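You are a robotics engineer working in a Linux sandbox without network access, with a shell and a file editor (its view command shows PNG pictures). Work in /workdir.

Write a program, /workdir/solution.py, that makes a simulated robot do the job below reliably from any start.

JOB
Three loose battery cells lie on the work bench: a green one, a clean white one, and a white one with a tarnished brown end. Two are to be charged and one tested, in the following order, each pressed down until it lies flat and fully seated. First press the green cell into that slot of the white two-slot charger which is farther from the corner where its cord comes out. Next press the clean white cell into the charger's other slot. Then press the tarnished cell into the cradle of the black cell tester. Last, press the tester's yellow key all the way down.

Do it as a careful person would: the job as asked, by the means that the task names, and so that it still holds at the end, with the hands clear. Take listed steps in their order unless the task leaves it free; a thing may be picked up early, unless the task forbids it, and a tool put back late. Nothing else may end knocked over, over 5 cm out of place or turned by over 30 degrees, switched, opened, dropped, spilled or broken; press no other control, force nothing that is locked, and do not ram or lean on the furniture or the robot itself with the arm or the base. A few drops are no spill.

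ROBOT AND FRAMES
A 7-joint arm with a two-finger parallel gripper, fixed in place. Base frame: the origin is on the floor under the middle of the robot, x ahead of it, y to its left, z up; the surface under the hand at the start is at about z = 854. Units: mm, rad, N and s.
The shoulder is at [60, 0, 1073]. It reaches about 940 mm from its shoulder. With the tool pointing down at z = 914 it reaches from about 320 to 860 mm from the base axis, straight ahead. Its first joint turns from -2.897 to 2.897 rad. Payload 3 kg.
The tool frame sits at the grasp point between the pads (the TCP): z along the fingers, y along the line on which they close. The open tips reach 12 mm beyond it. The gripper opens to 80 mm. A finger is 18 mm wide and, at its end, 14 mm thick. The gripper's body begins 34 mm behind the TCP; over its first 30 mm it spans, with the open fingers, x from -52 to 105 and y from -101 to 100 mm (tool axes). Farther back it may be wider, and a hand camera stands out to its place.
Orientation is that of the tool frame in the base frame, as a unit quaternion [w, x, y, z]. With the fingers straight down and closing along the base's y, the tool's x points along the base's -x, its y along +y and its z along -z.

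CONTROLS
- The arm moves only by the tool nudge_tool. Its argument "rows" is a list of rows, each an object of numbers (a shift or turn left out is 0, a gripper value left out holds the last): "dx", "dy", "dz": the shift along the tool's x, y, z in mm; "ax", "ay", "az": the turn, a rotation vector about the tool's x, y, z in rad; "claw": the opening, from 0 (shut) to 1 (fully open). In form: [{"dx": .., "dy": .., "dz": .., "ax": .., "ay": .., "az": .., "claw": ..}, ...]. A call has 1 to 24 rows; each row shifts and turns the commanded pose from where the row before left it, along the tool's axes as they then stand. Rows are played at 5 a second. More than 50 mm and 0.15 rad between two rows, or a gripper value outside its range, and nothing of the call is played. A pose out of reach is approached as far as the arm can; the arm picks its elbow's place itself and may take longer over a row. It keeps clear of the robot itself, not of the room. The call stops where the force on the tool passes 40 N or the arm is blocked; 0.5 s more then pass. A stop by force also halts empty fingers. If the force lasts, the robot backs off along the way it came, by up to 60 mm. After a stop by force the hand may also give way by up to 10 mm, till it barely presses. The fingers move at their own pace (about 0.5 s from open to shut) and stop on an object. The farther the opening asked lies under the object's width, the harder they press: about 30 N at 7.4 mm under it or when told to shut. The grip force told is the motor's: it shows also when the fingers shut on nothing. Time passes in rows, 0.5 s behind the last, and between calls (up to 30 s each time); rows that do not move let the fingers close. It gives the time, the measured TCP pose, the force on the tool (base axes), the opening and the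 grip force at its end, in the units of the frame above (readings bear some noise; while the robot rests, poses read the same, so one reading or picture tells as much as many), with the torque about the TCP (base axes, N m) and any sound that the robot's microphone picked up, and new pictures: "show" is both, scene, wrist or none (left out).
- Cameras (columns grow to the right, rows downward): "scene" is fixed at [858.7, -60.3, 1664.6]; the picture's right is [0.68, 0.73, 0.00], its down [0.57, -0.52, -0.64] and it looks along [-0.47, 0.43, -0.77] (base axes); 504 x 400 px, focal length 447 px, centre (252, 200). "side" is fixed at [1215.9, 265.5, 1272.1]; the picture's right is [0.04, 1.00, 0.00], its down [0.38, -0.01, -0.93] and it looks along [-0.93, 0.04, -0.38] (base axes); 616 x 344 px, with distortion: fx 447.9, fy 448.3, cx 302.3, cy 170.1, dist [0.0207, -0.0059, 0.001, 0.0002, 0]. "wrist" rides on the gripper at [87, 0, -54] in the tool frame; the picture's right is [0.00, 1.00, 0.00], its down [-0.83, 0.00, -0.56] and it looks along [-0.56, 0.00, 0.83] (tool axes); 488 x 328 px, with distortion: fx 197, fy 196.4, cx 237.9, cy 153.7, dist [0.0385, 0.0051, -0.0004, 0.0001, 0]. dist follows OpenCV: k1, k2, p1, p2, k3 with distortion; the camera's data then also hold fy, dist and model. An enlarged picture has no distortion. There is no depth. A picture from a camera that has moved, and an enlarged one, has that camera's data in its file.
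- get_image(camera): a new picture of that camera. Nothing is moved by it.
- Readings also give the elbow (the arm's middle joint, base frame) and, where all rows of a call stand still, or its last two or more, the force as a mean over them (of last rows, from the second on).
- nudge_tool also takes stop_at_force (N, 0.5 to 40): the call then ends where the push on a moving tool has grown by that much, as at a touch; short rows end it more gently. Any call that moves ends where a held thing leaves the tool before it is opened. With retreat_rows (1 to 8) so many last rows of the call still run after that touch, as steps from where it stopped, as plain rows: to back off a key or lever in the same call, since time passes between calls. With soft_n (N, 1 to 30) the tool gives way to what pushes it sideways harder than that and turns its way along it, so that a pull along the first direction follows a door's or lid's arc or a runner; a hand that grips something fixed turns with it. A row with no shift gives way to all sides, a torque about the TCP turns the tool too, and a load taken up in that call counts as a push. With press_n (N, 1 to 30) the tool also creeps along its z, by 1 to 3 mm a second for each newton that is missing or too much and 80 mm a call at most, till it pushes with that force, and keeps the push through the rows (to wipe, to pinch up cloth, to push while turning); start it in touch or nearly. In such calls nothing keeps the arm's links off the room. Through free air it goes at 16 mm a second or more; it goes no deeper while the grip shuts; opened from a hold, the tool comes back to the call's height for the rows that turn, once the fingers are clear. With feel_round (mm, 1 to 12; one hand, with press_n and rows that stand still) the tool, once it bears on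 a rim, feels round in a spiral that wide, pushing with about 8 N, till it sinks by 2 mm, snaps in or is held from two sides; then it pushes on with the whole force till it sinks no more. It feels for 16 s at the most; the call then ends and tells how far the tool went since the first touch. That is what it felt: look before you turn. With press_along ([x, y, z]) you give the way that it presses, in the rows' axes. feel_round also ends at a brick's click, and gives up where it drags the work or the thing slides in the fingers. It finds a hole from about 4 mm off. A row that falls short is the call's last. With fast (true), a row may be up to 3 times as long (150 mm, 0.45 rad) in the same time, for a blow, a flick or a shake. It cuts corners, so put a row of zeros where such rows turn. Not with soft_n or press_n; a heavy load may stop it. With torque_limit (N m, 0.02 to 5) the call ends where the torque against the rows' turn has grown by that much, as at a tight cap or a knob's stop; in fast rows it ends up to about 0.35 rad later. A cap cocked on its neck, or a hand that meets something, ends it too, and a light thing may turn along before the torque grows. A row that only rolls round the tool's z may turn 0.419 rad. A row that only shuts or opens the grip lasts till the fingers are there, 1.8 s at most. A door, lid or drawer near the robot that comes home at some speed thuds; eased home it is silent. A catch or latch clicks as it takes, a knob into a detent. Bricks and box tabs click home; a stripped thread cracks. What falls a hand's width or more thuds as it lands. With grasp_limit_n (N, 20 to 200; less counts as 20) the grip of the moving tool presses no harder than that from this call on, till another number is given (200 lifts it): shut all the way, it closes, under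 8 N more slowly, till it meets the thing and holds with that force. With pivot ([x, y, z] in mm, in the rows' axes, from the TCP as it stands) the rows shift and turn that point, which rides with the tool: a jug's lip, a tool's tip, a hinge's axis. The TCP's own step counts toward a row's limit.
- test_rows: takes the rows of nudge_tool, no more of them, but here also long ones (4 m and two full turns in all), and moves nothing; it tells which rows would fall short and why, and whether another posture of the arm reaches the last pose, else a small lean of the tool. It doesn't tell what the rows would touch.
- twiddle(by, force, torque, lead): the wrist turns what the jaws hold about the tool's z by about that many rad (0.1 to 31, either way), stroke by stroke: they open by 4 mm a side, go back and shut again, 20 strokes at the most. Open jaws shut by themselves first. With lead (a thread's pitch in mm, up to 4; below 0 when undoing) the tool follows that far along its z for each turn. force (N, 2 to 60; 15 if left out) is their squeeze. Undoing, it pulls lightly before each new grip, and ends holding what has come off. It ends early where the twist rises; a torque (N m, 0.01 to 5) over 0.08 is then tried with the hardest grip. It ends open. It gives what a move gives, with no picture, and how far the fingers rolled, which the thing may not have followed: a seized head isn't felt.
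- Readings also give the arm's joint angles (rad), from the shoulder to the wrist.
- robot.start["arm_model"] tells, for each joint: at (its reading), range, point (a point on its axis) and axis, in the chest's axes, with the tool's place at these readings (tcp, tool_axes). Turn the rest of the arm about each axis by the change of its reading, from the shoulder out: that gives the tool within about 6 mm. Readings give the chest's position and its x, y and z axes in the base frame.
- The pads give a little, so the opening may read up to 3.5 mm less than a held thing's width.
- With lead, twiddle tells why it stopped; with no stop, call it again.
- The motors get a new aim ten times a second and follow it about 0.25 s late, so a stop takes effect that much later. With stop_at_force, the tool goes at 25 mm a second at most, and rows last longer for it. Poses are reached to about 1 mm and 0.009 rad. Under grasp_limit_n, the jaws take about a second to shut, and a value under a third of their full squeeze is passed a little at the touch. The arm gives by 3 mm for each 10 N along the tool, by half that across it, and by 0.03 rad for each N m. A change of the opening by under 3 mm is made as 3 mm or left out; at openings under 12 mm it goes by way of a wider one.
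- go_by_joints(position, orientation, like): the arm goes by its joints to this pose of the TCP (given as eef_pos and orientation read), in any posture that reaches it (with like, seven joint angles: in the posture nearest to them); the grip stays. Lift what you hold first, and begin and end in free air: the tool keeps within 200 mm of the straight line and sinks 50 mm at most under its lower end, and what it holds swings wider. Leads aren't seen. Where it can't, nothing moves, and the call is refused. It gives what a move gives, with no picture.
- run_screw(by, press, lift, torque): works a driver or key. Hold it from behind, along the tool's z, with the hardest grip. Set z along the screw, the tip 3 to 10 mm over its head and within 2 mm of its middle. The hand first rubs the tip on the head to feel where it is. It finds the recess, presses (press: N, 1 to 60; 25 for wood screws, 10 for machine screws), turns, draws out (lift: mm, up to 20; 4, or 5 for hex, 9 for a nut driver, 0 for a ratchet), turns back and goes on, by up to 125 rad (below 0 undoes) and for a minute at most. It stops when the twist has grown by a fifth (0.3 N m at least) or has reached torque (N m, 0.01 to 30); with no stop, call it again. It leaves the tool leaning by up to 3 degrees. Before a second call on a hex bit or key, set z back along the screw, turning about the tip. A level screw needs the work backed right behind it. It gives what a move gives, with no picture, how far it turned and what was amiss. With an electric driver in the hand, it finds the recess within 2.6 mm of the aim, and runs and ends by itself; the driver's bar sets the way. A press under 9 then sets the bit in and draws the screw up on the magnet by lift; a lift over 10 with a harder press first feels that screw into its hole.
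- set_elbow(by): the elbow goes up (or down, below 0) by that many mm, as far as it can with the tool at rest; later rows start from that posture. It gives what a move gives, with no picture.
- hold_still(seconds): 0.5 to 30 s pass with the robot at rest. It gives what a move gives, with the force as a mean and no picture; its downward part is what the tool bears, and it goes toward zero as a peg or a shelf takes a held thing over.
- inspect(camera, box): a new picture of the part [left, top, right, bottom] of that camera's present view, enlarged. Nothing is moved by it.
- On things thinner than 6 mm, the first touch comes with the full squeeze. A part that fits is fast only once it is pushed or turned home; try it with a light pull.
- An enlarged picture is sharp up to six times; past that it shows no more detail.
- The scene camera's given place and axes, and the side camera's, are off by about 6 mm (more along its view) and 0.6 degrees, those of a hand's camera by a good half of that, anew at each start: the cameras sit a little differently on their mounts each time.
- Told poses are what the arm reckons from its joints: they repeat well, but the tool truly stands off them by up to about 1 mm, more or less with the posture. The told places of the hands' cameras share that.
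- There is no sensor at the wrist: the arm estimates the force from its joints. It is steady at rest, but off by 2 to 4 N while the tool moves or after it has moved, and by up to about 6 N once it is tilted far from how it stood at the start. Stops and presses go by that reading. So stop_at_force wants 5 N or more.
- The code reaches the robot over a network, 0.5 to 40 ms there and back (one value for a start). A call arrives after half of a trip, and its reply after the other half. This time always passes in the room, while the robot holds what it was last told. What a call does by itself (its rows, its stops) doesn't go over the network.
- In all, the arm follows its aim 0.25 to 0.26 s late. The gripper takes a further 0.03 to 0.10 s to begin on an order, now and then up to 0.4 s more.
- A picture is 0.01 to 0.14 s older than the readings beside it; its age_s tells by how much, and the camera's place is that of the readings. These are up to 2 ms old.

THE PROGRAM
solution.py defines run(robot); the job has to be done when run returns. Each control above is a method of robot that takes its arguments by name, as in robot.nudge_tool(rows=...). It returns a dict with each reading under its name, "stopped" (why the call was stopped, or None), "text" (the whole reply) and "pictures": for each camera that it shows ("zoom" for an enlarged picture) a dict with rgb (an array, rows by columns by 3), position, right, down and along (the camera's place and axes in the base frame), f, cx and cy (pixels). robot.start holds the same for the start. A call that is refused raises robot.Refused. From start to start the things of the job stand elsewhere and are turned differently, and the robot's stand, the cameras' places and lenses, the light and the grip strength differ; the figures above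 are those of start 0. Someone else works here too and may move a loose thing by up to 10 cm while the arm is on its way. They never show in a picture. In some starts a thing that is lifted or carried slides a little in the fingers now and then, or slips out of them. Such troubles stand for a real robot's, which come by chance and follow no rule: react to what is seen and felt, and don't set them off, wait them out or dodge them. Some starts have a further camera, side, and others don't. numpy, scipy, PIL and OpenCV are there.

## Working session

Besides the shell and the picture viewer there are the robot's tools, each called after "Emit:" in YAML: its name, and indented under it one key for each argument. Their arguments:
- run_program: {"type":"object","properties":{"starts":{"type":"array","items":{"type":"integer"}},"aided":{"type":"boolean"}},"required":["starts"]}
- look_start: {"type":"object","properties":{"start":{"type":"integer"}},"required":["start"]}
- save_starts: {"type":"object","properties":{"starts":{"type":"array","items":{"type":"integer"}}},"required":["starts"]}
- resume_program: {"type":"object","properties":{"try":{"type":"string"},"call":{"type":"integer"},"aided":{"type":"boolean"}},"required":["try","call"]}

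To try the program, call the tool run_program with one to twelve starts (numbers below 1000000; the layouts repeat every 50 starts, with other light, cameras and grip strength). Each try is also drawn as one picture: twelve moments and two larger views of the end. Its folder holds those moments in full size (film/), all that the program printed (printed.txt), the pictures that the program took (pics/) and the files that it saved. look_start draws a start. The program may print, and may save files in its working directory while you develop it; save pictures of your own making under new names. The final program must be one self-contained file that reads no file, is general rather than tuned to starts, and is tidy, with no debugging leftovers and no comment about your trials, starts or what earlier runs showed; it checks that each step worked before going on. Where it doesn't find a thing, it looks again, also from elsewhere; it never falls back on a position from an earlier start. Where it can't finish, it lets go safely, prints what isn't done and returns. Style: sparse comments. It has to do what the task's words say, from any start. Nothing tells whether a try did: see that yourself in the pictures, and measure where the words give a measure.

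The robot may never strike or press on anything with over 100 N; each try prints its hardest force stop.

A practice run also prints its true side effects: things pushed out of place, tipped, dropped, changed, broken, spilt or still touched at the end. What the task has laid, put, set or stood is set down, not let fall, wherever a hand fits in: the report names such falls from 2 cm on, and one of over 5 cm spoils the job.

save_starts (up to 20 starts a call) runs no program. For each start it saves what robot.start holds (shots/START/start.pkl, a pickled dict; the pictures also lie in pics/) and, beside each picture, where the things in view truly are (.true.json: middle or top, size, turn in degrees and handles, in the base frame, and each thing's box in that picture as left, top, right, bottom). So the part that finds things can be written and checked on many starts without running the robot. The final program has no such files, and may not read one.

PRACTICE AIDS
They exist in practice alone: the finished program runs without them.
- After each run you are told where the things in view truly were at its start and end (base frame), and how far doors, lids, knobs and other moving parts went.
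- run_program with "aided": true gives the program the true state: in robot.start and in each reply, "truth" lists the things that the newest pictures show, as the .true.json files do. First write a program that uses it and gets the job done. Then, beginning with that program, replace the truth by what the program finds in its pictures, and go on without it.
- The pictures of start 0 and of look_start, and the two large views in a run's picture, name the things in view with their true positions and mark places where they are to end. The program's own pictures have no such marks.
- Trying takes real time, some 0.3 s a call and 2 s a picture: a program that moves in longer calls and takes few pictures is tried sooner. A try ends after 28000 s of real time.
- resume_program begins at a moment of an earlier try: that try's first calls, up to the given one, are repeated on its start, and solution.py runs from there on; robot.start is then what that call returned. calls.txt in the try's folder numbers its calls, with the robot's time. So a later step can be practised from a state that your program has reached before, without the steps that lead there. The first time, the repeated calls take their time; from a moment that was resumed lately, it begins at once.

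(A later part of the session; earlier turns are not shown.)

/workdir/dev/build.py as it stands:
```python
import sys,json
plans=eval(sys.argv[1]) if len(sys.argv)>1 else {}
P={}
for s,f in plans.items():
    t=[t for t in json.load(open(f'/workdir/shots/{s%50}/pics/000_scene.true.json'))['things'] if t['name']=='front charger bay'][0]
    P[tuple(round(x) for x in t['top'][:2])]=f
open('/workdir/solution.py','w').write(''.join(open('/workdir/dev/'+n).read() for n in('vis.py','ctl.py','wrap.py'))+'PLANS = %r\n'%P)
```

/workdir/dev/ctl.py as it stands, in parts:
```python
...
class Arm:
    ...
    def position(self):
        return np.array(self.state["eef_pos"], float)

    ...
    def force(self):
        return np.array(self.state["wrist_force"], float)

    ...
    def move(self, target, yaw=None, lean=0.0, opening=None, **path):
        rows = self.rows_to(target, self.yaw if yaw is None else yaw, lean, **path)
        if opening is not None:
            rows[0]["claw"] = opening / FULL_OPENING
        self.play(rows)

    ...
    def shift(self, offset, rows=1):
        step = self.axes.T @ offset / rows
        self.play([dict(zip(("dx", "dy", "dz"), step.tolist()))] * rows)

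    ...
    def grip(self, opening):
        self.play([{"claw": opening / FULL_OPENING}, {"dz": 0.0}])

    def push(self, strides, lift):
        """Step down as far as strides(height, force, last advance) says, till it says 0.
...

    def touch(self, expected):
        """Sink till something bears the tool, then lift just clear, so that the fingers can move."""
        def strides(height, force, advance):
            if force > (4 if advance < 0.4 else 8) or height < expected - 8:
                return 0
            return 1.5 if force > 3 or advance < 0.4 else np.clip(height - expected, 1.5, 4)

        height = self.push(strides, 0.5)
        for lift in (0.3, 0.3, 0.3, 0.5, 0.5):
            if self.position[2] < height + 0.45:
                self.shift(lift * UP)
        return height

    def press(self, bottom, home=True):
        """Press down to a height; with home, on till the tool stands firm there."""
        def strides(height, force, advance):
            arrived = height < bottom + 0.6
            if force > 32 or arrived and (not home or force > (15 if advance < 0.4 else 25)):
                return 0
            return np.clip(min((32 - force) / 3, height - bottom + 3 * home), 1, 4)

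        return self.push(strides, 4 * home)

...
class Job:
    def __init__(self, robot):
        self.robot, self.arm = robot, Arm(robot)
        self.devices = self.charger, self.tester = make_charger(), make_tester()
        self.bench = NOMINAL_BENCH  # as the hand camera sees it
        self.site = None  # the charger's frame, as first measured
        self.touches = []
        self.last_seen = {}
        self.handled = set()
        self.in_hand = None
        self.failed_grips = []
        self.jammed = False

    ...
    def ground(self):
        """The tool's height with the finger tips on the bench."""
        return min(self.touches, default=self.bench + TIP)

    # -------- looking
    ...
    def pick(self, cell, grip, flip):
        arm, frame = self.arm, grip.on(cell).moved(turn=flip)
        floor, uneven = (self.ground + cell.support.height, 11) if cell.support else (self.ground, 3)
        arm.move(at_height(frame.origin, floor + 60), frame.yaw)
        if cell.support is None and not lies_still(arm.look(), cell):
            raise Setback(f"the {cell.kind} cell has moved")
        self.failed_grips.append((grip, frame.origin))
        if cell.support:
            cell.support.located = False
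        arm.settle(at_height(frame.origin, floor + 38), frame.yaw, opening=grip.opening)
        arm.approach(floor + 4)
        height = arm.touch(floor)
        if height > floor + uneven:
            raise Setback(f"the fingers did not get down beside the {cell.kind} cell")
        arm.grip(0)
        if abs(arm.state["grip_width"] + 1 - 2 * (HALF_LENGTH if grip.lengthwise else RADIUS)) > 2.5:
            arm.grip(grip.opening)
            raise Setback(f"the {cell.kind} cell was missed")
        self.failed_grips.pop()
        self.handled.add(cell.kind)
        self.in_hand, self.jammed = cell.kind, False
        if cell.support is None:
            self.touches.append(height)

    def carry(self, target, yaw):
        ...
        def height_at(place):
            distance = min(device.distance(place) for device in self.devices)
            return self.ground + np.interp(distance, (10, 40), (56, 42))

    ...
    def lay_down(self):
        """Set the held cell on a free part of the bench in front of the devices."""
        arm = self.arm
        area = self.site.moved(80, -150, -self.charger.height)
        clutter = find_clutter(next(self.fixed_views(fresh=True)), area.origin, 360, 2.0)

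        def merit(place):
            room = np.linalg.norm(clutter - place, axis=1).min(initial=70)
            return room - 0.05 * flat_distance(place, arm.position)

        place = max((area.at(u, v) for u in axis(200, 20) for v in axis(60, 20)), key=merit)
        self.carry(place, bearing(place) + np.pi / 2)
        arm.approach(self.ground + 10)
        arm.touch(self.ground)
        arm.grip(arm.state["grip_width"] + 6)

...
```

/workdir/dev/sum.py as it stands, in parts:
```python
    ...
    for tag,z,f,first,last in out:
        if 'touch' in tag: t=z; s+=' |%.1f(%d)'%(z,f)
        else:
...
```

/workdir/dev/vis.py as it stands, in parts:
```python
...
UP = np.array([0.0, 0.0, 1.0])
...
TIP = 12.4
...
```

```bash
cd /workdir && python3 - <<'E'
import re,glob,numpy as np
for d in sorted(glob.glob('runs/0[12]*')):
    try: L=open(d+'/log.txt').read().split('\n')
    except: continue
    T=[];cur=None;cam=None
    for l in L:
        m=re.search(r"measure_cell \('\w+', F\(\S+ \S+ (\S+)",l)
        if m and cam is None: cam=float(m[1])-7+12.4
        m=re.match(r'\d+ (\S+) \S+ (\[.*?\]) (\[.*?\])',l)
        if not m: continue
        if 'pick/touch' in m[1]:
            z=eval(m[2])[2]; cur=min(cur or 1e9,z)
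        elif cur: T.append(cur);cur=None
    T=[t for t in T if t<min(T)+3]
    if T: print(d[5:],'cam-first %.1f'%(cam-T[0]),np.round(np.array(T[1:])-T[0],1))
E
```

```text
010_start14 cam-first 0.4 [0.  0.2 0.  0.2 0. ]
010_start15 cam-first 0.4 [ 0.1 -0.1 -0.1  0.   0. ]
010_start16 cam-first 0.4 [0.]
010_start17 cam-first 0.4 [ 0.1 -0.2  0.   0.3  0.1  0.2  0.3  0. ]
010_start18 cam-first 1.3 [ 0.3  0.2  0.1  0.2  0.1  0.1  0.2 -0.1]
011_start16 cam-first 0.2 [0.1 0.2]
011_start17 cam-first 0.2 [-0.1  0.  -0.3]
011_start19 cam-first 0.0 [ 0.2 -0.1  0. ]
011_start21 cam-first -0.1 [-0.4 -0.4  0.  -0.2]
011_start22 cam-first 0.5 [ 0.  -0.1  0.1 -0.2 -0.1 -0.1]
012_start20 cam-first 0.8 [0. 0. 0.]
012_start21 cam-first 0.8 [-0.1  0.2 -0.2  0.2  0.2]
012_start23 cam-first 0.3 [0.2 0.2]
012_start24 cam-first 0.4 [0. 0.]
012_start25 cam-first 0.8 [ 0.  -0.3]
012_start26 cam-first 0.5 [0.1 0.1]
013_start128 cam-first 0.0 [-0.3 -0.5]
013_start1331 cam-first 0.4 [0.3 0. ]
013_start20534 cam-first 0.3 [0.4 0.  0. ]
013_start230 cam-first 0.6 [-0.2 -0.1]
013_start300736 cam-first 0.4 [0.1 0. ]
013_start4433 cam-first 0.1 [-0.3 -0.2]
013_start77635 cam-first 0.8 [-0.1  0.2]
023_start22583 cam-first 1.1 [ 0.1 -0.1]
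023_start232510 cam-first 0.7 [0.3 0.5]
023_start30501 cam-first 0.3 [-0.2  0.1]
023_start399771 cam-first 0.8 [0.3 0.2]
023_start799358 cam-first 0.5 [0. 0.]
023_start901006 cam-first 0.4 [-0.3 -0.2]
023_start971562 cam-first 0.9 [0.5 0.2]
024_start267509 cam-first 0.3 [ 0.2  0.1  0.2 -0.1 -0.1 -0.1  0.2  0.1 -0.1]
024_start442671 cam-first 0.2 [-0.1 -0.2]
024_start9702 cam-first 0.0 [ 0.1 -0.1 -0.2]
025_start267509 cam-first 0.3 [-0.2 -0.1 -0.4 -0.1]
025_start35 cam-first 0.5 [0.2 0. ]
025_start398105 cam-first 0.7 [ 0.2 -0.1]
```

```bash
cd /workdir && cp dev/ctl.py dev/ctl_v3.py && python3 - <<'E'
p='dev/ctl.py'; s=open(p).read()
a=s.index('    def touch(self, expected):'); b=s.index('    def press(self, bottom, home=True):')
s=s[:a]+'''    def sink(self, bottom, stride):
        """Down to a height; if something bears the tool before, lift just clear of that."""
        def strides(height, force, advance):
            if force > (4 if advance < 0.4 else 8) or height < bottom + 0.8:
                return 0
            return min(height - bottom, stride)

        height = self.push(strides, 0)
        for lift in (0.8, 0.3, 0.3, 0.5, 0.5):
            if height >= bottom + 0.8 and self.position[2] < height + 0.45:
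                self.shift(lift * UP)
        return height

'''+s[b:]
s=s.replace('''        self.touches = []
''','''        self.felt_ground = None
''')
s=s.replace('''        return min(self.touches, default=self.bench + TIP)
''','''        return self.felt_ground or self.bench + TIP
''')
s=s.replace('''        height = arm.touch(floor)
''','''        known = self.felt_ground and cell.support is None
        height = arm.sink(floor + 1.2, 4) if known else arm.sink(floor - 8, 1.2)
''')
s=s.replace('''        if cell.support is None:
            self.touches.append(height)
''','''        if cell.support is None and not known:
            self.felt_ground = height
''')
s=s.replace('''        arm.touch(self.ground)
''','''        arm.sink(self.ground - 8, 2)
''')
s=s.replace("(10, 40), (56, 42))","(10, 40), (56, 46))")
open(p,'w').write(s)
E
grep -n "touch" dev/ctl.py; sed -i "s/if 'touch' in tag: t=z; s+=' |%.1f(%d)'%(z,f)/if 'touch' in tag or 'sink' in tag: t=t or z; s+=' |%.1f(%d)'%(z,f)/" dev/sum.py; python3 dev/build.py "{14:[('drop','carry',0.5),('axial',5),('stale',40,30,0,0.5)]}"
```

```text
(no output)
```

Emit:
run_program:
  starts: [398105,14,36,37,29,27]
  aided: true

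```text
start 398105: the program ran to its end; ended at 216 s after 229 calls; force stops 0; side effects: none; picture: runs/026_start398105/film.png
truly, at the start (base frame, mm): rechargeable cell middle [472.0, 230.0, 849.0], turned 172.0 degrees; front charger bay top [647.0, 31.0, 868.0], turned -88.0 degrees; rechargeable cell middle [397.0, 113.0, 849.0], turned 8.0 degrees; back charger bay top [697.0, 33.0, 868.0], turned -88.0 degrees; tarnished cell middle [456.0, -194.0, 849.0], turned -95.0 degrees; tester cradle top [631.0, -180.0, 864.0], turned -88.0 degrees; cell tester test key middle [692.0, -210.0, 871.0], slid to -0.0 (shut 0.0, open 5.0); cell charger middle [682.0, 22.0, 864.0], turned -88.0 degrees; cell tester middle [671.0, -178.0, 862.0], turned -88.0 degrees
truly, at the end (base frame, mm): rechargeable cell middle [647.0, 31.0, 875.0], turned -88.0 degrees; front charger bay top [646.0, 31.0, 868.0], turned -88.0 degrees; rechargeable cell middle [696.0, 33.0, 875.0], turned -88.0 degrees; back charger bay top [696.0, 33.0, 868.0], turned -88.0 degrees; tarnished cell middle [630.0, -180.0, 871.0], turned -87.0 degrees; tester cradle top [631.0, -180.0, 864.0], turned -88.0 degrees; cell tester test key middle [692.0, -210.0, 871.0], slid to -0.0 (shut 0.0, open 5.0); cell tester middle [671.0, -178.0, 862.0], turned -88.0 degrees; stick lighter middle [640.0, -400.0, 853.0], turned -88.0 degrees; stick lighter trigger middle [639.0, -375.0, 871.0], slid to -0.0 (shut 0.0, open 5.0); candle snuffer middle [720.0, -400.0, 858.0], turned -88.0 degrees; cell tray middle [869.0, -140.0, 850.0], turned -88.0 degrees; cell charger middle [681.0, 22.0, 864.0], turned -88.0 degrees; wind-up lamp crank middle [833.0, -462.0, 897.0], turned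 to -0.0 degrees (shut 0.0, open 360.0); lantern door middle [995.0, -138.0, 933.0], turned to 0.0 degrees (shut 0.0, open 120.0); wind-up lamp middle [943.0, -457.0, 984.0], turned -88.0 degrees
truly, parts that move: cell tester test key slides from 0 (shut) to 5 (open) mm: -0 at the start, -0 to 5 on the way, -0 at the end; lantern door turns from 0 (shut) to 120 (open) degrees: 0 at the start, 0 to 0 on the way, 0 at the end; lantern door turns from 0 (shut) to 120 (open) degrees: 0 at the start, 0 to 0 on the way, 0 at the end; left work bench drawer slides from 0 (shut) to 320 (open) mm: 0 at the start, 0 to 0 on the way, 0 at the end; stick lighter trigger slides from 0 (shut) to 5 (open) mm: -0 at the start, -0 to -0 on the way, -0 at the end; wind-up lamp crank turns from 0 (shut) to 360 (open) degrees: -0 at the start, -0 to -0 on the way, -0 at the end; middle work bench drawer slides from 0 (shut) to 320 (open) mm: 0 at the start, 0 to 0 on the way, 0 at the end; lantern door turns from 0 (shut) to 120 (open) degrees: 0 at the start, 0 to 0 on the way, 0 at the end

start 14: the program ran to its end; ended at 237 s after 258 calls; force stops 0; side effects: none; picture: runs/026_start14/film.png
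truly, at the start (base frame, mm): rechargeable cell middle [340.0, 268.0, 849.0], turned -30.0 degrees; front charger bay top [479.0, 491.0, 868.0], turned -44.0 degrees; rechargeable cell middle [413.0, 207.0, 849.0], turned -60.0 degrees; back charger bay top [514.0, 528.0, 868.0], turned -44.0 degrees; tarnished cell middle [606.0, 120.0, 849.0], turned -32.0 degrees; tester cradle top [614.0, 328.0, 864.0], turned -44.0 degrees; cell tester test key middle [679.0, 349.0, 871.0], slid to -0.0 (shut 0.0, open 5.0); cell tester middle [641.0, 357.0, 862.0], turned -44.0 degrees; stick lighter trigger middle [754.0, 193.0, 871.0], slid to -0.0 (shut 0.0, open 5.0); stick lighter middle [772.0, 176.0, 853.0], turned -44.0 degrees
truly, at the end (base frame, mm): rechargeable cell middle [478.0, 494.0, 875.0], turned -43.0 degrees; front charger bay top [478.0, 494.0, 868.0], turned -43.0 degrees; rechargeable cell middle [511.0, 530.0, 875.0], turned -43.0 degrees; back charger bay top [512.0, 531.0, 868.0], turned -43.0 degrees; tarnished cell middle [613.0, 328.0, 871.0], turned -43.0 degrees; tester cradle top [613.0, 328.0, 864.0], turned -44.0 degrees; cell tester test key middle [678.0, 348.0, 871.0], slid to -0.0 (shut 0.0, open 5.0); cell tester middle [641.0, 356.0, 862.0], turned -44.0 degrees; stick lighter middle [772.0, 176.0, 853.0], turned -44.0 degrees; stick lighter trigger middle [754.0, 193.0, 871.0], slid to -0.0 (shut 0.0, open 5.0); candle snuffer middle [830.0, 231.0, 858.0], turned -44.0 degrees; cell tray middle [758.0, 522.0, 850.0], turned -44.0 degrees; cell charger middle [509.0, 513.0, 864.0], turned -43.0 degrees; wind-up lamp crank middle [955.0, 265.0, 898.0], turned to -0.0 degrees (shut 0.0, open 360.0); wind-up lamp middle [1031.0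, 344.0, 985.0], turned -44.0 degrees; candle lantern middle [890.0, 659.0, 979.0], turned -44.0 degrees
truly, parts that move: cell tester test key slides from 0 (shut) to 5 (open) mm: -0 at the start, -0 to 5 on the way, -0 at the end; stick lighter trigger slides from 0 (shut) to 5 (open) mm: -0 at the start, -0 to -0 on the way, -0 at the end; lantern door turns from 0 (shut) to 120 (open) degrees: 0 at the start, 0 to 0 on the way, 0 at the end; lantern door turns from 0 (shut) to 120 (open) degrees: 0 at the start, 0 to 0 on the way, 0 at the end; wind-up lamp crank turns from 0 (shut) to 360 (open) degrees: -0 at the start, -0 to -0 on the way, -0 at the end; left work bench drawer slides from 0 (shut) to 320 (open) mm: 0 at the start, 0 to 0 on the way, 0 at the end

start 36: the program ran to its end; ended at 213 s after 220 calls; force stops 1, the hardest at 40 N; side effects: none; picture: runs/026_start36/film.png
truly, at the start (base frame, mm): rechargeable cell middle [260.0, 280.0, 851.0], turned -148.0 degrees; front charger bay top [460.0, 491.0, 870.0], turned -46.0 degrees; rechargeable cell middle [351.0, 153.0, 851.0], turned 42.0 degrees; back charger bay top [496.0, 526.0, 870.0], turned -46.0 degrees; tarnished cell middle [545.0, 85.0, 851.0], turned -74.0 degrees; tester cradle top [587.0, 323.0, 866.0], turned -46.0 degrees; cell tester test key middle [653.0, 340.0, 873.0], slid to -0.0 (shut 0.0, open 5.0); cell charger middle [492.0, 509.0, 866.0], turned -46.0 degrees; cell tester middle [616.0, 350.0, 864.0], turned -46.0 degrees; left work bench drawer middle [309.0, 384.0, 733.0], slid to 0.0 (shut 0.0, open 320.0); stick lighter middle [739.0, 164.0, 855.0], turned -46.0 degrees; stick lighter trigger middle [722.0, 182.0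, 873.0], slid to -0.0 (shut 0.0, open 5.0)
truly, at the end (base frame, mm): rechargeable cell middle [458.0, 491.0, 877.0], turned -46.0 degrees; front charger bay top [459.0, 491.0, 870.0], turned -46.0 degrees; rechargeable cell middle [495.0, 526.0, 877.0], turned -46.0 degrees; back charger bay top [495.0, 526.0, 870.0], turned -46.0 degrees; tarnished cell middle [585.0, 322.0, 873.0], turned -45.0 degrees; tester cradle top [586.0, 322.0, 866.0], turned -46.0 degrees; cell tester test key middle [652.0, 340.0, 873.0], slid to -0.0 (shut 0.0, open 5.0); cell tester middle [615.0, 350.0, 864.0], turned -46.0 degrees; stick lighter middle [739.0, 164.0, 855.0], turned -46.0 degrees; stick lighter trigger middle [722.0, 182.0, 873.0], slid to -0.0 (shut 0.0, open 5.0); candle snuffer middle [799.0, 217.0, 860.0], turned -46.0 degrees; cell tray middle [740.0, 511.0, 852.0], turned -46.0 degrees; cell charger middle [491.0, 508.0, 866.0], turned -46.0 degrees; lantern door middle [833.0, 595.0, 935.0], turned to 0.0 degrees (shut 0.0, open 120.0); lantern door middle [715.0, 718.0, 935.0], turned to 0.0 degrees (shut 0.0, open 120.0); candle lantern middle [877.0, 642.0, 981.0], turned -46.0 degrees
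truly, parts that move: cell tester test key slides from 0 (shut) to 5 (open) mm: -0 at the start, -0 to 5 on the way, -0 at the end; left work bench drawer slides from 0 (shut) to 320 (open) mm: 0 at the start, 0 to 0 on the way, 0 at the end; stick lighter trigger slides from 0 (shut) to 5 (open) mm: -0 at the start, -0 to -0 on the way, -0 at the end; lantern door turns from 0 (shut) to 120 (open) degrees: 0 at the start, 0 to 0 on the way, 0 at the end; lantern door turns from 0 (shut) to 120 (open) degrees: 0 at the start, 0 to 0 on the way, 0 at the end; wind-up lamp crank turns from 0 (shut) to 360 (open) degrees: -0 at the start, -0 to -0 on the way, -0 at the end; lantern door turns from 0 (shut) to 120 (open) degrees: 0 at the start, 0 to 0 on the way, 0 at the end; middle work bench drawer slides from 0 (shut) to 320 (open) mm: 0 at the start, 0 to 0 on the way, 0 at the end

start 37: the program ran to its end; ended at 203 s after 219 calls; force stops 0; side effects: none; picture: runs/026_start37/film.png
truly, at the start (base frame, mm): rechargeable cell middle [378.0, 613.0, 852.0], turned -148.0 degrees; front charger bay top [462.0, 540.0, 871.0], turned -51.0 degrees; rechargeable cell middle [171.0, 380.0, 852.0], turned 13.0 degrees; back charger bay top [501.0, 571.0, 871.0], turned -51.0 degrees; tarnished cell middle [412.0, 188.0, 852.0], turned -18.0 degrees; tester cradle top [575.0, 361.0, 867.0], turned -51.0 degrees; cell tester test key middle [642.0, 373.0, 874.0], slid to -0.0 (shut 0.0, open 5.0); left work bench drawer middle [303.0, 445.0, 734.0], slid to 0.0 (shut 0.0, open 320.0)
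truly, at the end (base frame, mm): rechargeable cell middle [462.0, 540.0, 878.0], turned -50.0 degrees; front charger bay top [462.0, 540.0, 871.0], turned -51.0 degrees; rechargeable cell middle [502.0, 571.0, 878.0], turned -51.0 degrees; back charger bay top [501.0, 571.0, 871.0], turned -51.0 degrees; tarnished cell middle [576.0, 361.0, 874.0], turned -50.0 degrees; tester cradle top [575.0, 360.0, 867.0], turned -51.0 degrees; cell tester test key middle [643.0, 372.0, 874.0], slid to -0.0 (shut 0.0, open 5.0); cell tester middle [606.0, 386.0, 865.0], turned -51.0 degrees; stick lighter middle [713.0, 190.0, 856.0], turned -51.0 degrees; stick lighter trigger middle [697.0, 209.0, 874.0], slid to -0.0 (shut 0.0, open 5.0); candle snuffer middle [777.0, 237.0, 861.0], turned -51.0 degrees; cell tray middle [743.0, 535.0, 853.0], turned -51.0 degrees; cell charger middle [496.0, 554.0, 867.0], turned -51.0 degrees; wind-up lamp crank middle [905.0, 255.0, 901.0], turned to -0.0 degrees (shut 0.0, open 360.0); lantern door middle [843.0, 611.0, 936.0], turned to 0.0 degrees (shut 0.0, open 120.0); wind-up lamp middle [990.0, 324.0, 988.0], turned -51.0 degrees
truly, parts that move: cell tester test key slides from 0 (shut) to 5 (open) mm: -0 at the start, -0 to 5 on the way, -0 at the end; left work bench drawer slides from 0 (shut) to 320 (open) mm: 0 at the start, 0 to 0 on the way, 0 at the end; lantern door turns from 0 (shut) to 120 (open) degrees: 0 at the start, 0 to 0 on the way, 0 at the end; lantern door turns from 0 (shut) to 120 (open) degrees: 0 at the start, 0 to 0 on the way, 0 at the end; stick lighter trigger slides from 0 (shut) to 5 (open) mm: -0 at the start, -0 to -0 on the way, -0 at the end; wind-up lamp crank turns from 0 (shut) to 360 (open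) degrees: -0 at the start, -0 to -0 on the way, -0 at the end; lantern door turns from 0 (shut) to 120 (open) degrees: 0 at the start, 0 to 0 on the way, 0 at the end; middle work bench drawer slides from 0 (shut) to 320 (open) mm: 0 at the start, 0 to 0 on the way, 0 at the end

start 29: the program ran to its end; ended at 220 s after 229 calls; force stops 0; side effects: none; picture: runs/026_start29/film.png
truly, at the start (base frame, mm): rechargeable cell middle [144.0, 651.0, 862.0], turned 176.0 degrees; front charger bay top [393.0, 548.0, 881.0], turned -41.0 degrees; rechargeable cell middle [373.0, 339.0, 862.0], turned -155.0 degrees; back charger bay top [426.0, 586.0, 881.0], turned -41.0 degrees; tarnished cell middle [540.0, 315.0, 862.0], turned -15.0 degrees; tester cradle top [536.0, 392.0, 877.0], turned -41.0 degrees; cell tester test key middle [600.0, 416.0, 884.0], slid to -0.0 (shut 0.0, open 5.0); cell charger middle [424.0, 568.0, 877.0], turned -41.0 degrees; cell tester middle [562.0, 422.0, 875.0], turned -41.0 degrees; left work bench drawer middle [253.0, 426.0, 744.0], slid to 0.0 (shut 0.0, open 320.0)
truly, at the end (base frame, mm): rechargeable cell middle [393.0, 549.0, 888.0], turned -41.0 degrees; front charger bay top [393.0, 548.0, 881.0], turned -41.0 degrees; rechargeable cell middle [426.0, 586.0, 888.0], turned -41.0 degrees; back charger bay top [426.0, 586.0, 881.0], turned -41.0 degrees; tarnished cell middle [534.0, 391.0, 884.0], turned -41.0 degrees; tester cradle top [535.0, 392.0, 877.0], turned -41.0 degrees; cell tester test key middle [599.0, 415.0, 884.0], slid to -0.0 (shut 0.0, open 5.0); cell tester middle [561.0, 422.0, 875.0], turned -41.0 degrees; stick lighter middle [703.0, 248.0, 866.0], turned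 -41.0 degrees; stick lighter trigger middle [684.0, 264.0, 884.0], slid to -0.0 (shut 0.0, open 5.0); candle snuffer middle [758.0, 307.0, 871.0], turned -41.0 degrees; cell tray middle [670.0, 593.0, 863.0], turned -41.0 degrees; cell charger middle [424.0, 568.0, 877.0], turned -41.0 degrees; wind-up lamp crank middle [880.0, 347.0, 910.0], turned to -0.0 degrees (shut 0.0, open 360.0); lantern door middle [755.0, 686.0, 946.0], turned to 0.0 degrees (shut 0.0, open 120.0); wind-up lamp middle [952.0, 430.0, 997.0], turned -41.0 degrees
truly, parts that move: cell tester test key slides from 0 (shut) to 5 (open) mm: -0 at the start, -0 to 5 on the way, -0 at the end; left work bench drawer slides from 0 (shut) to 320 (open) mm: 0 at the start, 0 to 0 on the way, 0 at the end; lantern door turns from 0 (shut) to 120 (open) degrees: 0 at the start, 0 to 0 on the way, 0 at the end; lantern door turns from 0 (shut) to 120 (open) degrees: 0 at the start, 0 to 0 on the way, 0 at the end; stick lighter trigger slides from 0 (shut) to 5 (open) mm: -0 at the start, -0 to -0 on the way, -0 at the end; wind-up lamp crank turns from 0 (shut) to 360 (open) degrees: -0 at the start, -0 to -0 on the way, -0 at the end; lantern door turns from 0 (shut) to 120 (open) degrees: 0 at the start, 0 to 0 on the way, 0 at the end; middle work bench drawer slides from 0 (shut) to 320 (open) mm: 0 at the start, 0 to 0 on the way, 0 at the end

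start 27: the program ran to its end; ended at 208 s after 224 calls; force stops 0; side effects: none; picture: runs/026_start27/film.png
truly, at the start (base frame, mm): rechargeable cell middle [219.0, 363.0, 865.0], turned -87.0 degrees; front charger bay top [405.0, 486.0, 884.0], turned -42.0 degrees; rechargeable cell middle [268.0, 217.0, 865.0], turned 1.0 degrees; back charger bay top [439.0, 523.0, 884.0], turned -42.0 degrees; tarnished cell middle [521.0, 188.0, 865.0], turned -110.0 degrees; tester cradle top [545.0, 327.0, 880.0], turned -42.0 degrees; cell tester test key middle [610.0, 350.0, 887.0], slid to -0.0 (shut 0.0, open 5.0); cell tester middle [572.0, 357.0, 878.0], turned -42.0 degrees; stick lighter trigger middle [690.0, 197.0, 887.0], slid to -0.0 (shut 0.0, open 5.0); stick lighter middle [709.0, 181.0, 869.0], turned -42.0 degrees; candle snuffer middle [765.0, 238.0, 874.0], turned -42.0 degrees; cell charger middle [436.0, 506.0, 880.0], turned -42.0 degrees
truly, at the end (base frame, mm): rechargeable cell middle [405.0, 487.0, 891.0], turned -42.0 degrees; front charger bay top [405.0, 487.0, 884.0], turned -42.0 degrees; rechargeable cell middle [440.0, 525.0, 891.0], turned -41.0 degrees; back charger bay top [439.0, 524.0, 884.0], turned -42.0 degrees; tarnished cell middle [544.0, 327.0, 887.0], turned -41.0 degrees; tester cradle top [545.0, 328.0, 880.0], turned -42.0 degrees; cell tester test key middle [610.0, 350.0, 887.0], slid to -0.0 (shut 0.0, open 5.0); cell tester middle [572.0, 358.0, 878.0], turned -42.0 degrees; stick lighter middle [709.0, 181.0, 869.0], turned -42.0 degrees; stick lighter trigger middle [690.0, 197.0, 887.0], slid to -0.0 (shut 0.0, open 5.0); candle snuffer middle [765.0, 238.0, 874.0],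 turned -42.0 degrees; cell tray middle [683.0, 526.0, 866.0], turned -42.0 degrees; cell charger middle [436.0, 506.0, 880.0], turned -42.0 degrees; wind-up lamp crank middle [888.0, 276.0, 914.0], turned to -0.0 degrees (shut 0.0, open 360.0); lantern door middle [769.0, 617.0, 949.0], turned to 0.0 degrees (shut 0.0, open 120.0); wind-up lamp middle [961.0, 357.0, 1001.0], turned -42.0 degrees
truly, parts that move: cell tester test key slides from 0 (shut) to 5 (open) mm: -0 at the start, -0 to 5 on the way, -0 at the end; stick lighter trigger slides from 0 (shut) to 5 (open) mm: -0 at the start, -0 to -0 on the way, -0 at the end; lantern door turns from 0 (shut) to 120 (open) degrees: 0 at the start, 0 to 0 on the way, 0 at the end; lantern door turns from 0 (shut) to 120 (open) degrees: 0 at the start, 0 to 0 on the way, 0 at the end; left work bench drawer slides from 0 (shut) to 320 (open) mm: 0 at the start, 0 to 0 on the way, 0 at the end; wind-up lamp crank turns from 0 (shut) to 360 (open) degrees: -0 at the start, -0 to -0 on the way, -0 at the end; lantern door turns from 0 (shut) to 120 (open) degrees: 0 at the start, 0 to 0 on the way, 0 at the end; middle work bench drawer slides from 0 (shut) to 320 (open) mm: 0 at the start, 0 to 0 on the way, 0 at the end
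```

```bash
cd /workdir && python3 dev/sum.py 026; grep -h "pick/grip" runs/026*/log.txt | cut -c1-130; grep -B5 -A2 "passed its limit" runs/026_start36/log.txt | cut -c1-230; grep -h "pick/sink" runs/026_start29/log.txt | cut -c1-140
```

```text
14  |854.9(5) |856.4(-1) h0.7,7.3 37.1(10) 34.5(10) 39.8(19)v0.7 |856.1(0) h-3.1,9.6 37.9(4) 33.7(8) 39.5(15)v-1.4 |855.5(0) h-1.3,6.8 34.0(1) 30.0(8) 35.5(16)v0.7 29.6(15) 
     slides [0.2, -0.5, 0.0, -0.3, 0.1, -0.2] ['END [([868.0, 882.0], 1), ([868.0, 882.0], 1), ([864.0, 878.0], 1)]']
     INJ ('drop', 'carry', 0.5)
     Setback: injected drop
     INJ ('axial', 5)
     INJ ('stale', 40, 30, 0, 0.5)
     Setback: the tarnished cell has moved
27  |871.1(7) h1.1,7.7 37.6(12) 34.5(12) 40.1(19)v0.7 |872.2(0) h-1.2,9.1 38.0(8) 33.6(11) 39.0(17)v1.4 |872.3(1) h1.1,6.6 34.0(1) 30.2(7) 35.1(15)v-0.7 29.2(17) 
     slides [-0.5, 0.2, 3.1, 0.0, -0.5, 0.2] ['END [([884.0, 898.0], 1), ([884.0, 899.0], 3), ([880.0, 894.0], 0)]']
29  |867.9(7) h0.7,6.9 37.7(3) 34.3(16) 39.2(22)v0.8 |869.6(2) h-0.5,9.1 36.9(10) 33.3(10) 39.6(16)v0. |869.1(1) h-0.4,7.2 34.0(2) 29.9(8) 35.5(16)v-0.8 29.7(15) 
     slides [0.3, -0.4, -0.0, -0.3, 0.5, -0.6] ['END [([881.0, 895.0], 2), ([881.0, 895.0], 0), ([877.0, 891.0], 0)]']
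36  |856.2(4) h1.7,6.8 37.9(0) 34.4(6) 39.8(15)v-0.7 |857.5(0) h-1.,6.8 38.1(11) 34.2(12) 39.6(18)v0. |857.3(0) h2.,6.9 34.0(7) 29.9(6) 35.9(16)v-0.7 30.0(16) 
     slides [-0.2, 0.2, -0.6, 0.2, 0.3, 0.1] ['END [([870.0, 884.0], 2), ([870.0, 884.0], 2), ([866.0, 880.0], 0)]']
37  |857.5(3) h-0.9,6.1 37.6(0) 34.5(6) 39.7(14)v-0.6 |858.9(-1) h0.,9. 37.9(8) 33.8(8) 39.8(16)v0.8 |858.5(0) h-0.5,6.6 33.9(0) 29.9(7) 35.7(17)v1.4 29.7(15) 
     slides [-0.6, 0.5, 1.9, -0.3, 0.5, -0.6] ['END [([871.0, 885.0], 1), ([871.0, 885.0], 1), ([867.0, 881.0], 0)]']
398105  |854.2(6) h0.1,6.8 37.7(1) 34.1(11) 39.3(16)v1. |855.0(1) h-1.4,6. 37.6(1) 34.3(12) 39.4(21)v0. |855.4(0) h1.1,7. 34.0(10) 30.5(11) 35.5(18)v-1. 29.7(15) 
     slides [0.2, -0.2, -0.5, -0.1, 0.3, -0.2] ['END [([868.0, 882.0], 2), ([868.0, 882.0], 2), ([864.0, 878.0], 0)]']
61 load/pick/grip 53.7 [339.6, 268.8, 855.7] [-0.5, 0.4, -0.1] 13.0 44.0 cell [0.7 0.5 6.7] t0 
81 load/pick/grip 72.4 [390.2, 381.3, 856.5] [-0.9, 0.0, -0.6] 13.0 44.5 cell [ 0.8 -0.2  7.5] t0 
140 load/pick/grip 126.0 [415.9, 203.5, 856.1] [-0.7, 1.1, -0.7] 13.0 44.1 cell [-3.9 -0.1  7.1] t0 
208 load/pick/grip 190.8 [604.5, 119.7, 855.8] [-1.7, 1.3, 3.7] 13.0 43.8 cell [-0.8 -0.3  6.8] t0 
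61 load/pick/grip 52.8 [218.7, 363.4, 872.3] [1.3, 0.1, 0.1] 13.0 32.5 cell [ 0.4 -0.2  7.3] t0 
118 load/pick/grip 108.0 [268.2, 218.7, 872.2] [1.4, 0.5, 0.1] 13.0 33.4 cell [ 0.2 -0.7  7.2] t0 
175 load/pick/grip 163.1 [520.5, 189.1, 872.4] [0.1, -0.5, 1.0] 13.0 32.9 cell [ 0.9 -0.8  7.4] t0 
63 load/pick/grip 55.9 [143.8, 651.3, 868.8] [0.6, -1.9, 1.2] 13.0 43.0 cell [ 0.2 -0.7  6.8] t1 
127 load/pick/grip 121.1 [372.1, 339.1, 870.5] [1.0, -1.9, 1.2] 13.0 43.3 cell [-0.8 -0.5  8.5] t0 
181 load/pick/grip 176.2 [539.8, 314.3, 869.2] [1.5, -0.9, 1.8] 13.0 43.0 cell [-0.2 -0.2  7.2] t0 
60 load/pick/grip 53.1 [258.8, 281.2, 857.1] [-0.1, 0.9, -0.3] 13.0 31.8 cell [-0.  -0.3  6.1] t0 
110 load/pick/grip 104.6 [350.9, 153.3, 857.5] [0.8, 0.4, -0.7] 13.0 32.0 cell [ 0.1 -0.3  6.5] t0 
169 load/pick/grip 164.4 [543.9, 86.0, 857.4] [0.9, 0.6, 0.0] 13.0 32.2 cell [1.  0.2 6.4] t0 
64 load/pick/grip 56.0 [377.9, 612.8, 858.5] [0.1, -0.1, -2.0] 12.9 29.4 cell [-0.2  0.1  6.5] t0 
115 load/pick/grip 105.6 [170.3, 380.1, 858.9] [1.2, 1.2, -1.7] 12.9 28.8 cell [-0.7 -0.2  6.9] t0 
170 load/pick/grip 158.0 [411.4, 187.0, 858.4] [0.4, 1.0, -0.7] 12.9 29.5 cell [-0.5  0.2  6.4] t0 
61 load/pick/grip 56.5 [471.2, 230.2, 854.6] [-0.4, -0.6, 0.5] 13.0 44.9 cell [-0.8 -0.1  5.6] t0 
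125 load/pick/grip 115.6 [396.2, 113.5, 855.2] [0.6, 0.8, 1.1] 13.0 44.9 cell [-0.9  0.4  6.2] t0 
178 load/pick/grip 169.0 [455.7, -193.1, 855.5] [-0.2, -0.7, -0.2] 13.0 44.3 cell [ 0.9 -0.3  6.5] t0 
197 load/seat/press/push/shift 191.6 [584.6, 322.8, 898.6] [0.5, -0.4, 1.0] 0.0 25.0 cell [ 2.3  0.4 19.6] t0 slot [587.0, 322.0] c[ 0.  -1.4] t[-2.2 -1.2] 
198 load/seat/press/push/shift 192.5 [584.9, 322.9, 897.9] [-1.0, -1.2, 7.9] 0.0 25.1 cell [ 1.4 -0.  18.9] t1 slot [587.0, 322.0] c[-0.7 -0.7] t[-2.1 -0.9] 
199 load/seat/press/push/shift 193.4 [584.9, 322.7, 894.7] [0.9, 0.2, 7.5] 0.0 25.1 cell [ 1.2 -0.1 19.7] t1 slot [587.0, 322.0] c[-0.7 -0.7] t[-2. -1.] 
200 load/seat/press/push/shift 194.3 [585.0, 322.9, 892.1] [-0.4, 0.0, 11.9] 0.0 25.1 cell [ 2.   0.8 19.1] t1 slot [587.0, 322.0] c[ 0.  -1.4] t[-2.  -0.8] 
201 load/seat/press/push/shift 195.3 [585.0, 322.9, 892.1] [-1.1, -2.5, 16.1] 0.0 25.1 cell [ 2.   0.9 19.1] t1 slot [587.0, 322.0] c[ 0.  -1.4] t[-2.  -0.8] 
202 load/seat/press/push/shift 196.3 [585.0, 323.2, 892.4] [0.7, 0.3, -0.6] 0.0 0.0 cell [ 1.5  0.2 19.4] t0 slot [587.0, 322.0] c[-0.7 -0.7] t[-2.3 -0.6] !! ['stopped in row 3: the force on the tool passed its limit at 40 N (the 
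203 load/hover/rise/shift 197.3 [585.0, 323.1, 916.6] [-0.4, 1.7, -2.2] 0.0 0.1 cell [ 1.5  0.3 43.6] t0 slot [587.0, 322.0] c[-0.7 -0.7] t[-2.2 -0.7] 
204 test every row is in reach
53 load/pick/sink/push/shift 46.8 [143.8, 651.4, 871.2] [1.0, -2.9, 2.0] 20.9 0.1 cell [0.3 0.4 9.2] t0 
54 load/pick/sink/push/shift 47.7 [143.6, 651.3, 870.2] [0.7, -0.4, 2.7] 20.9 0.2 cell [0.5 0.3 8.2] t0 
55 load/pick/sink/push/shift 48.6 [143.8, 651.4, 868.9] [0.7, 0.3, 3.2] 20.9 0.0 cell [0.3 0.4 6.9] t0 
56 load/pick/sink/push/shift 49.6 [143.8, 651.6, 868.0] [0.9, -3.1, 1.8] 20.9 0.1 cell [0.3 0.6 6. ] t0 
57 load/pick/sink/push/shift 50.5 [143.8, 651.7, 867.9] [0.6, -2.3, 3.6] 20.9 0.1 cell [0.3 0.7 5.9] t0 
58 load/pick/sink/push/shift 51.4 [143.8, 651.8, 867.9] [0.5, -3.6, 7.8] 21.1 0.6 cell [0.3 0.8 5.9] t0 
59 load/pick/sink/push/shift 52.6 [143.8, 651.7, 867.9] [0.6, -2.6, 4.1] 20.9 0.4 cell [0.3 0.7 5.9] t0 
60 load/pick/sink/shift 53.3 [143.8, 651.6, 868.0] [0.6, -2.2, 1.9] 20.9 0.1 cell [0.3 0.6 6. ] t0 
61 load/pick/sink/shift 54.0 [143.8, 651.6, 868.0] [0.6, -2.5, 1.5] 20.9 0.0 cell [0.3 0.6 6. ] t0 
62 load/pick/sink/shift 54.8 [143.8, 651.2, 868.9] [0.6, -1.9, 1.2] 20.9 0.0 cell [0.2 0.2 6.9] t0 
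125 load/pick/sink/push/shift 118.8 [372.2, 339.2, 869.6] [1.3, 0.6, 2.2] 21.3 0.1 cell [-0.7 -0.5  7.6] t0 
126 load/pick/sink/push/shift 120.0 [372.3, 339.1, 870.6] [0.5, 1.0, 1.5] 21.3 0.1 cell [-0.6 -0.4  8.6] t0 
179 load/pick/sink/push/shift 173.9 [539.9, 314.2, 869.1] [1.5, -0.9, 1.8] 20.9 0.1 cell [0.1 0.8 7.1] t0 
180 load/pick/sink/push/shift 175.1 [539.9, 314.3, 869.2] [1.5, -0.9, 1.8] 20.9 0.1 cell [0.1 0.7 7.2] t0 
```

```bash
cd /workdir && sed -n 199,204p runs/026_start36/calls.txt | cut -c1-300; cat dev/vis.py dev/ctl.py > solution.py; cat >> solution.py <<'E'

def run(robot):
    robot.start.setdefault("pictures", {})
    robot.start["pictures"]["wrist"] = robot.get_image(camera="wrist")["pictures"]["wrist"]
    arm = Arm(robot); home = arm.position; yaw = arm.yaw; rng = np.random.default_rng(0)
    arm.shift(9 * UP, 6)
    for name, opening, up in (("shut", 0, 3), ("open1.5", 1.5, 3), ("shut slow", 0, 7)):
        arm.move(home + 6 * UP, yaw); arm.grip(15); arm.grip(opening); stops = []; F = []
        for i in range(70):
            try:
                arm.move(home + 4 * UP + np.r_[rng.uniform(-1, 1, 2), 0], yaw)
                phase = "down"; arm.shift(-4 * UP, 2); arm.shift(-5 * UP, 2); F.append(arm.force[2])
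                phase = "up"; arm.shift(9 * UP + np.r_[rng.uniform(-1, 1, 2), 0], up)
            except Setback as e:
                stops.append((i, phase, str(e)[11:16], str(e)[58:68])); arm.shift(5 * UP, 2); arm.grip(15); arm.grip(opening)
        print(name, np.mean(F).round(), arm.state["grip_width"], stops)
E
```

```text
199 193.4 s nudge_tool
200 194.3 s nudge_tool
201 195.3 s nudge_tool
202 196.3 s nudge_tool
203 197.3 s nudge_tool
204 197.3 s test_rows
```

Emit:
resume_program:
  try: "026_start36"
  call: 201

```text
start 36: the program crashed; ended at 197 s after 2 calls; force stops 1, the hardest at 40 N; side effects: none; picture: runs/027_start36/film.png
truly, at the start (base frame, mm): rechargeable cell middle [260.0, 280.0, 851.0], turned -148.0 degrees; front charger bay top [460.0, 491.0, 870.0], turned -46.0 degrees; rechargeable cell middle [351.0, 153.0, 851.0], turned 42.0 degrees; back charger bay top [496.0, 526.0, 870.0], turned -46.0 degrees; tarnished cell middle [545.0, 85.0, 851.0], turned -74.0 degrees; tester cradle top [587.0, 323.0, 866.0], turned -46.0 degrees; cell tester test key middle [653.0, 340.0, 873.0], slid to -0.0 (shut 0.0, open 5.0); cell charger middle [492.0, 509.0, 866.0], turned -46.0 degrees; cell tester middle [616.0, 350.0, 864.0], turned -46.0 degrees; left work bench drawer middle [309.0, 384.0, 733.0], slid to 0.0 (shut 0.0, open 320.0); stick lighter middle [739.0, 164.0, 855.0], turned -46.0 degrees; stick lighter trigger middle [722.0, 182.0, 873.0], slid to -0.0 (shut 0.0, open 5.0)
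truly, at the end (base frame, mm): rechargeable cell middle [458.0, 491.0, 877.0], turned -46.0 degrees; front charger bay top [459.0, 491.0, 870.0], turned -46.0 degrees; rechargeable cell middle [495.0, 526.0, 877.0], turned -46.0 degrees; back charger bay top [495.0, 526.0, 870.0], turned -46.0 degrees; tarnished cell middle [586.0, 322.0, 873.0], turned -45.0 degrees; tester cradle top [587.0, 322.0, 866.0], turned -46.0 degrees; cell tester test key middle [653.0, 340.0, 873.0], slid to -0.0 (shut 0.0, open 5.0); cell tester middle [616.0, 350.0, 864.0], turned -46.0 degrees; stick lighter middle [739.0, 164.0, 855.0], turned -46.0 degrees; stick lighter trigger middle [722.0, 182.0, 873.0], slid to -0.0 (shut 0.0, open 5.0); cell charger middle [491.0, 508.0, 866.0], turned -46.0 degrees; candle snuffer middle [799.0, 217.0, 860.0], turned -46.0 degrees; cell tray middle [740.0, 511.0, 852.0], turned -46.0 degrees; left work bench drawer middle [309.0, 384.0, 733.0], slid to 0.0 (shut 0.0, open 320.0); middle work bench drawer middle [660.0, 18.0, 733.0], slid to 0.0 (shut 0.0, open 320.0); lantern door middle [833.0, 595.0, 935.0], turned to 0.0 degrees (shut 0.0, open 120.0)
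truly, parts that move: cell tester test key slides from 0 (shut) to 5 (open) mm: -0 at the start, -0 to -0 on the way, -0 at the end; left work bench drawer slides from 0 (shut) to 320 (open) mm: 0 at the start, 0 to 0 on the way, 0 at the end; stick lighter trigger slides from 0 (shut) to 5 (open) mm: -0 at the start, -0 to -0 on the way, -0 at the end; lantern door turns from 0 (shut) to 120 (open) degrees: 0 at the start, 0 to 0 on the way, 0 at the end; lantern door turns from 0 (shut) to 120 (open) degrees: 0 at the start, 0 to 0 on the way, 0 at the end; wind-up lamp crank turns from 0 (shut) to 360 (open) degrees: -0 at the start, -0 to -0 on the way, -0 at the end; lantern door turns from 0 (shut) to 120 (open) degrees: 0 at the start, 0 to 0 on the way, 0 at the end; middle work bench drawer slides from 0 (shut) to 320 (open) mm: 0 at the start, 0 to 0 on the way, 0 at the end
Traceback (most recent call last):
  File "solution.py", line 1056, in run
    arm.shift(9 * UP, 6)
    ~~~~~~~~~^^^^^^^^^^^
  File "solution.py", line 575, in shift
    self.play([dict(zip(("dx", "dy", "dz"), step.tolist()))] * rows)
    ~~~~~~~~~^^^^^^^^^^^^^^^^^^^^^^^^^^^^^^^^^^^^^^^^^^^^^^^^^^^^^^^
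  File "solution.py", line 530, in play
    raise Setback(self.state["stopped"] or "a pose was out of reach")
<run_path>.Setback: stopped in row 6: the force on the tool passed its limit at 40 N (the readings are from after the stop); the commanded pose is now the measured one
```

```bash
cd /workdir && python3 - <<'E'
s=open('solution.py').read()
s=s.replace('''    arm.shift(9 * UP, 6)
    for name''','''    for i in range(20):
        try: arm.shift(0.5 * UP, 1)
        except Setback as e: print(e); break
        finally: print(arm.position, arm.force, arm.state["ft_torque"], arm.state["grip_width"], arm.state["finger_force"])
    for name''')
open('solution.py','w').write(s)
E
```

```text
(no output)
```

Emit:
resume_program:
  try: "026_start36"
  call: 201

```text
start 36: the program ran to its end; ended at 1055 s after 870 calls; force stops 0; side effects: none; picture: runs/028_start36/film.png
truly, at the start (base frame, mm): rechargeable cell middle [260.0, 280.0, 851.0], turned -148.0 degrees; front charger bay top [460.0, 491.0, 870.0], turned -46.0 degrees; rechargeable cell middle [351.0, 153.0, 851.0], turned 42.0 degrees; back charger bay top [496.0, 526.0, 870.0], turned -46.0 degrees; tarnished cell middle [545.0, 85.0, 851.0], turned -74.0 degrees; tester cradle top [587.0, 323.0, 866.0], turned -46.0 degrees; cell tester test key middle [653.0, 340.0, 873.0], slid to -0.0 (shut 0.0, open 5.0); cell charger middle [492.0, 509.0, 866.0], turned -46.0 degrees; cell tester middle [616.0, 350.0, 864.0], turned -46.0 degrees; left work bench drawer middle [309.0, 384.0, 733.0], slid to 0.0 (shut 0.0, open 320.0); stick lighter middle [739.0, 164.0, 855.0], turned -46.0 degrees; stick lighter trigger middle [722.0, 182.0, 873.0], slid to -0.0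 (shut 0.0, open 5.0)
truly, at the end (base frame, mm): tarnished cell middle [601.0, 336.0, 873.0], turned -45.0 degrees; tester cradle top [601.0, 336.0, 866.0], turned -46.0 degrees; cell tester test key middle [667.0, 354.0, 873.0], slid to -0.0 (shut 0.0, open 5.0); cell tester middle [630.0, 364.0, 864.0], turned -46.0 degrees; stick lighter middle [739.0, 164.0, 855.0], turned -46.0 degrees; stick lighter trigger middle [722.0, 182.0, 873.0], slid to -0.0 (shut 0.0, open 5.0); cell charger middle [491.0, 508.0, 866.0], turned -46.0 degrees; candle snuffer middle [799.0, 217.0, 860.0], turned -46.0 degrees; cell tray middle [740.0, 511.0, 852.0], turned -46.0 degrees; left work bench drawer middle [309.0, 384.0, 733.0], slid to 0.0 (shut 0.0, open 320.0); middle work bench drawer middle [660.0, 18.0, 733.0], slid to 0.0 (shut 0.0, open 320.0); lantern door middle [833.0, 595.0, 935.0], turned to 0.0 degrees (shut 0.0, open 120.0); cell charger cord middle [454.0, 713.0, 859.0]; lantern door middle [715.0, 718.0, 935.0], turned to 0.0 degrees (shut 0.0, open 120.0); candle lantern middle [877.0, 642.0, 981.0], turned -46.0 degrees
truly, parts that move: cell tester test key slides from 0 (shut) to 5 (open) mm: -0 at the start, -0 to -0 on the way, -0 at the end; left work bench drawer slides from 0 (shut) to 320 (open) mm: 0 at the start, 0 to 0 on the way, 0 at the end; stick lighter trigger slides from 0 (shut) to 5 (open) mm: -0 at the start, -0 to -0 on the way, -0 at the end; middle work bench drawer slides from 0 (shut) to 320 (open) mm: 0 at the start, 0 to 0 on the way, 0 at the end; lantern door turns from 0 (shut) to 120 (open) degrees: 0 at the start, 0 to 0 on the way, 0 at the end; lantern door turns from 0 (shut) to 120 (open) degrees: 0 at the start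, 0 to 0 on the way, 0 at the end
[585.1 322.9 892.1] [-1.1 -2.5 16.1] [-0.12, 0.32, 0.06] 0.0 24.9
[585.1 322.9 892.1] [-1.1 -2.4 16. ] [-0.13, 0.33, 0.06] 0.0 25.0
[585.1 322.9 892.1] [ 1.6  1.  13.2] [-0.1, 0.29, 0.05] 0.0 25.0
[585.1 322.9 892.1] [ 1.6  0.9 13. ] [-0.09, 0.28, 0.05] 0.0 25.0
[585.1 322.9 892.1] [-0.2  0.3 11.6] [-0.11, 0.31, 0.05] 0.0 24.7
[585.1 322.9 892.1] [-0.3  0.3 11.7] [-0.11, 0.3, 0.04] 0.0 24.8
[584.8 322.6 892.1] [ 1.  -0.7  9.4] [-0.12, 0.23, 0.06] 0.0 24.5
[584.8 322.6 892.1] [ 0.9 -0.9  9.4] [-0.1, 0.23, 0.06] 0.0 24.9
[584.8 322.6 892.2] [ 1.5 -0.4  7.5] [-0.11, 0.22, 0.05] 0.0 24.9
[584.8 322.6 892.2] [ 1.4 -0.5  7.5] [-0.12, 0.22, 0.06] 0.0 24.8
[584.8 322.6 892.2] [2.1 0.1 5.4] [-0.13, 0.2, 0.05] 0.0 25.0
[584.8 322.6 892.2] [2.  0.  5.4] [-0.11, 0.21, 0.06] 0.0 25.1
[584.3 322.5 892.1] [2.3 0.5 3.7] [-0.11, 0.2, 0.05] 0.0 25.0
[584.3 322.5 892.1] [2.2 0.5 3.6] [-0.12, 0.19, 0.05] 0.0 25.2
[583.9 321.7 891.9] [1.1 0.5 2.1] [-0.21, 0.15, 0.08] 0.0 25.0
[584.  321.7 891.9] [1.  0.3 2.2] [-0.19, 0.15, 0.09] 0.0 24.5
[583.8 321.6 892. ] [1.1 0.4 0.1] [-0.2, 0.12, 0.08] 0.0 24.8
[583.9 321.7 892. ] [ 1.2  0.8 -0.2] [-0.22, 0.13, 0.07] 0.0 24.9
[583.8 322.  893.1] [ 1.1  1.  -1.2] [-0.19, 0.13, 0.02] 0.0 25.0
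[583.8 322.  893.1] [ 1.1  1.  -1.2] [-0.19, 0.14, 0.01] 0.0 24.9
shut 10.0 0.0 []
open1.5 9.0 0.0 []
shut slow 1.0 0.0 []
```

```bash
cd /workdir && sed -i 's/arm.sink(floor + 1.2, 4)/arm.sink(floor + 1.1, 4)/' dev/ctl.py && cat dev/vis.py dev/ctl.py > solution.py && python3 -m pyflakes solution.py 2>&1 | head; awk 'length>104{print FILENAME": "FNR": "length}' solution.py; python3 - <<'E'
import ast,re
s=open('/workdir/solution.py').read(); t=ast.parse(s)
names=[n.name for n in ast.walk(t) if isinstance(n,(ast.FunctionDef,ast.ClassDef))]+[x.id for n in t.body if isinstance(n,ast.Assign) for x in n.targets if isinstance(x,ast.Name)]
print([n for n in names if len(re.findall(r'\b'+n+r'\b',s))<2])
E
diff dev/ctl_v3.py dev/ctl.py
```

```text
python3.13: No module named pyflakes
solution.py: 536: 106
solution.py: 547: 106
[]
161,162c161,162
<     def touch(self, expected):
<         """Sink till something bears the tool, then lift just clear, so that the fingers can move."""
---
>     def sink(self, bottom, stride):
>         """Down to a height; if something bears the tool before, lift just clear of that."""
164c164
<             if force > (4 if advance < 0.4 else 8) or height < expected - 8:
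---
>             if force > (4 if advance < 0.4 else 8) or height < bottom + 0.8:
166c166
<             return 1.5 if force > 3 or advance < 0.4 else np.clip(height - expected, 1.5, 4)
---
>             return min(height - bottom, stride)
168,170c168,170
<         height = self.push(strides, 0.5)
<         for lift in (0.3, 0.3, 0.3, 0.5, 0.5):
<             if self.position[2] < height + 0.45:
---
>         height = self.push(strides, 0)
>         for lift in (0.8, 0.3, 0.3, 0.5, 0.5):
>             if height >= bottom + 0.8 and self.position[2] < height + 0.45:
237c237
<         self.touches = []
---
>         self.felt_ground = None
247c247
<         return min(self.touches, default=self.bench + TIP)
---
>         return self.felt_ground or self.bench + TIP
432c432,433
<         height = arm.touch(floor)
---
>         known = self.felt_ground and cell.support is None
>         height = arm.sink(floor + 1.1, 4) if known else arm.sink(floor - 8, 1.2)
442,443c443,444
<         if cell.support is None:
<             self.touches.append(height)
---
>         if cell.support is None and not known:
>             self.felt_ground = height
449c450
<             return self.ground + np.interp(distance, (10, 40), (56, 42))
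---
>             return self.ground + np.interp(distance, (10, 40), (56, 46))
467c468
<         arm.touch(self.ground)
---
>         arm.sink(self.ground - 8, 2)
```

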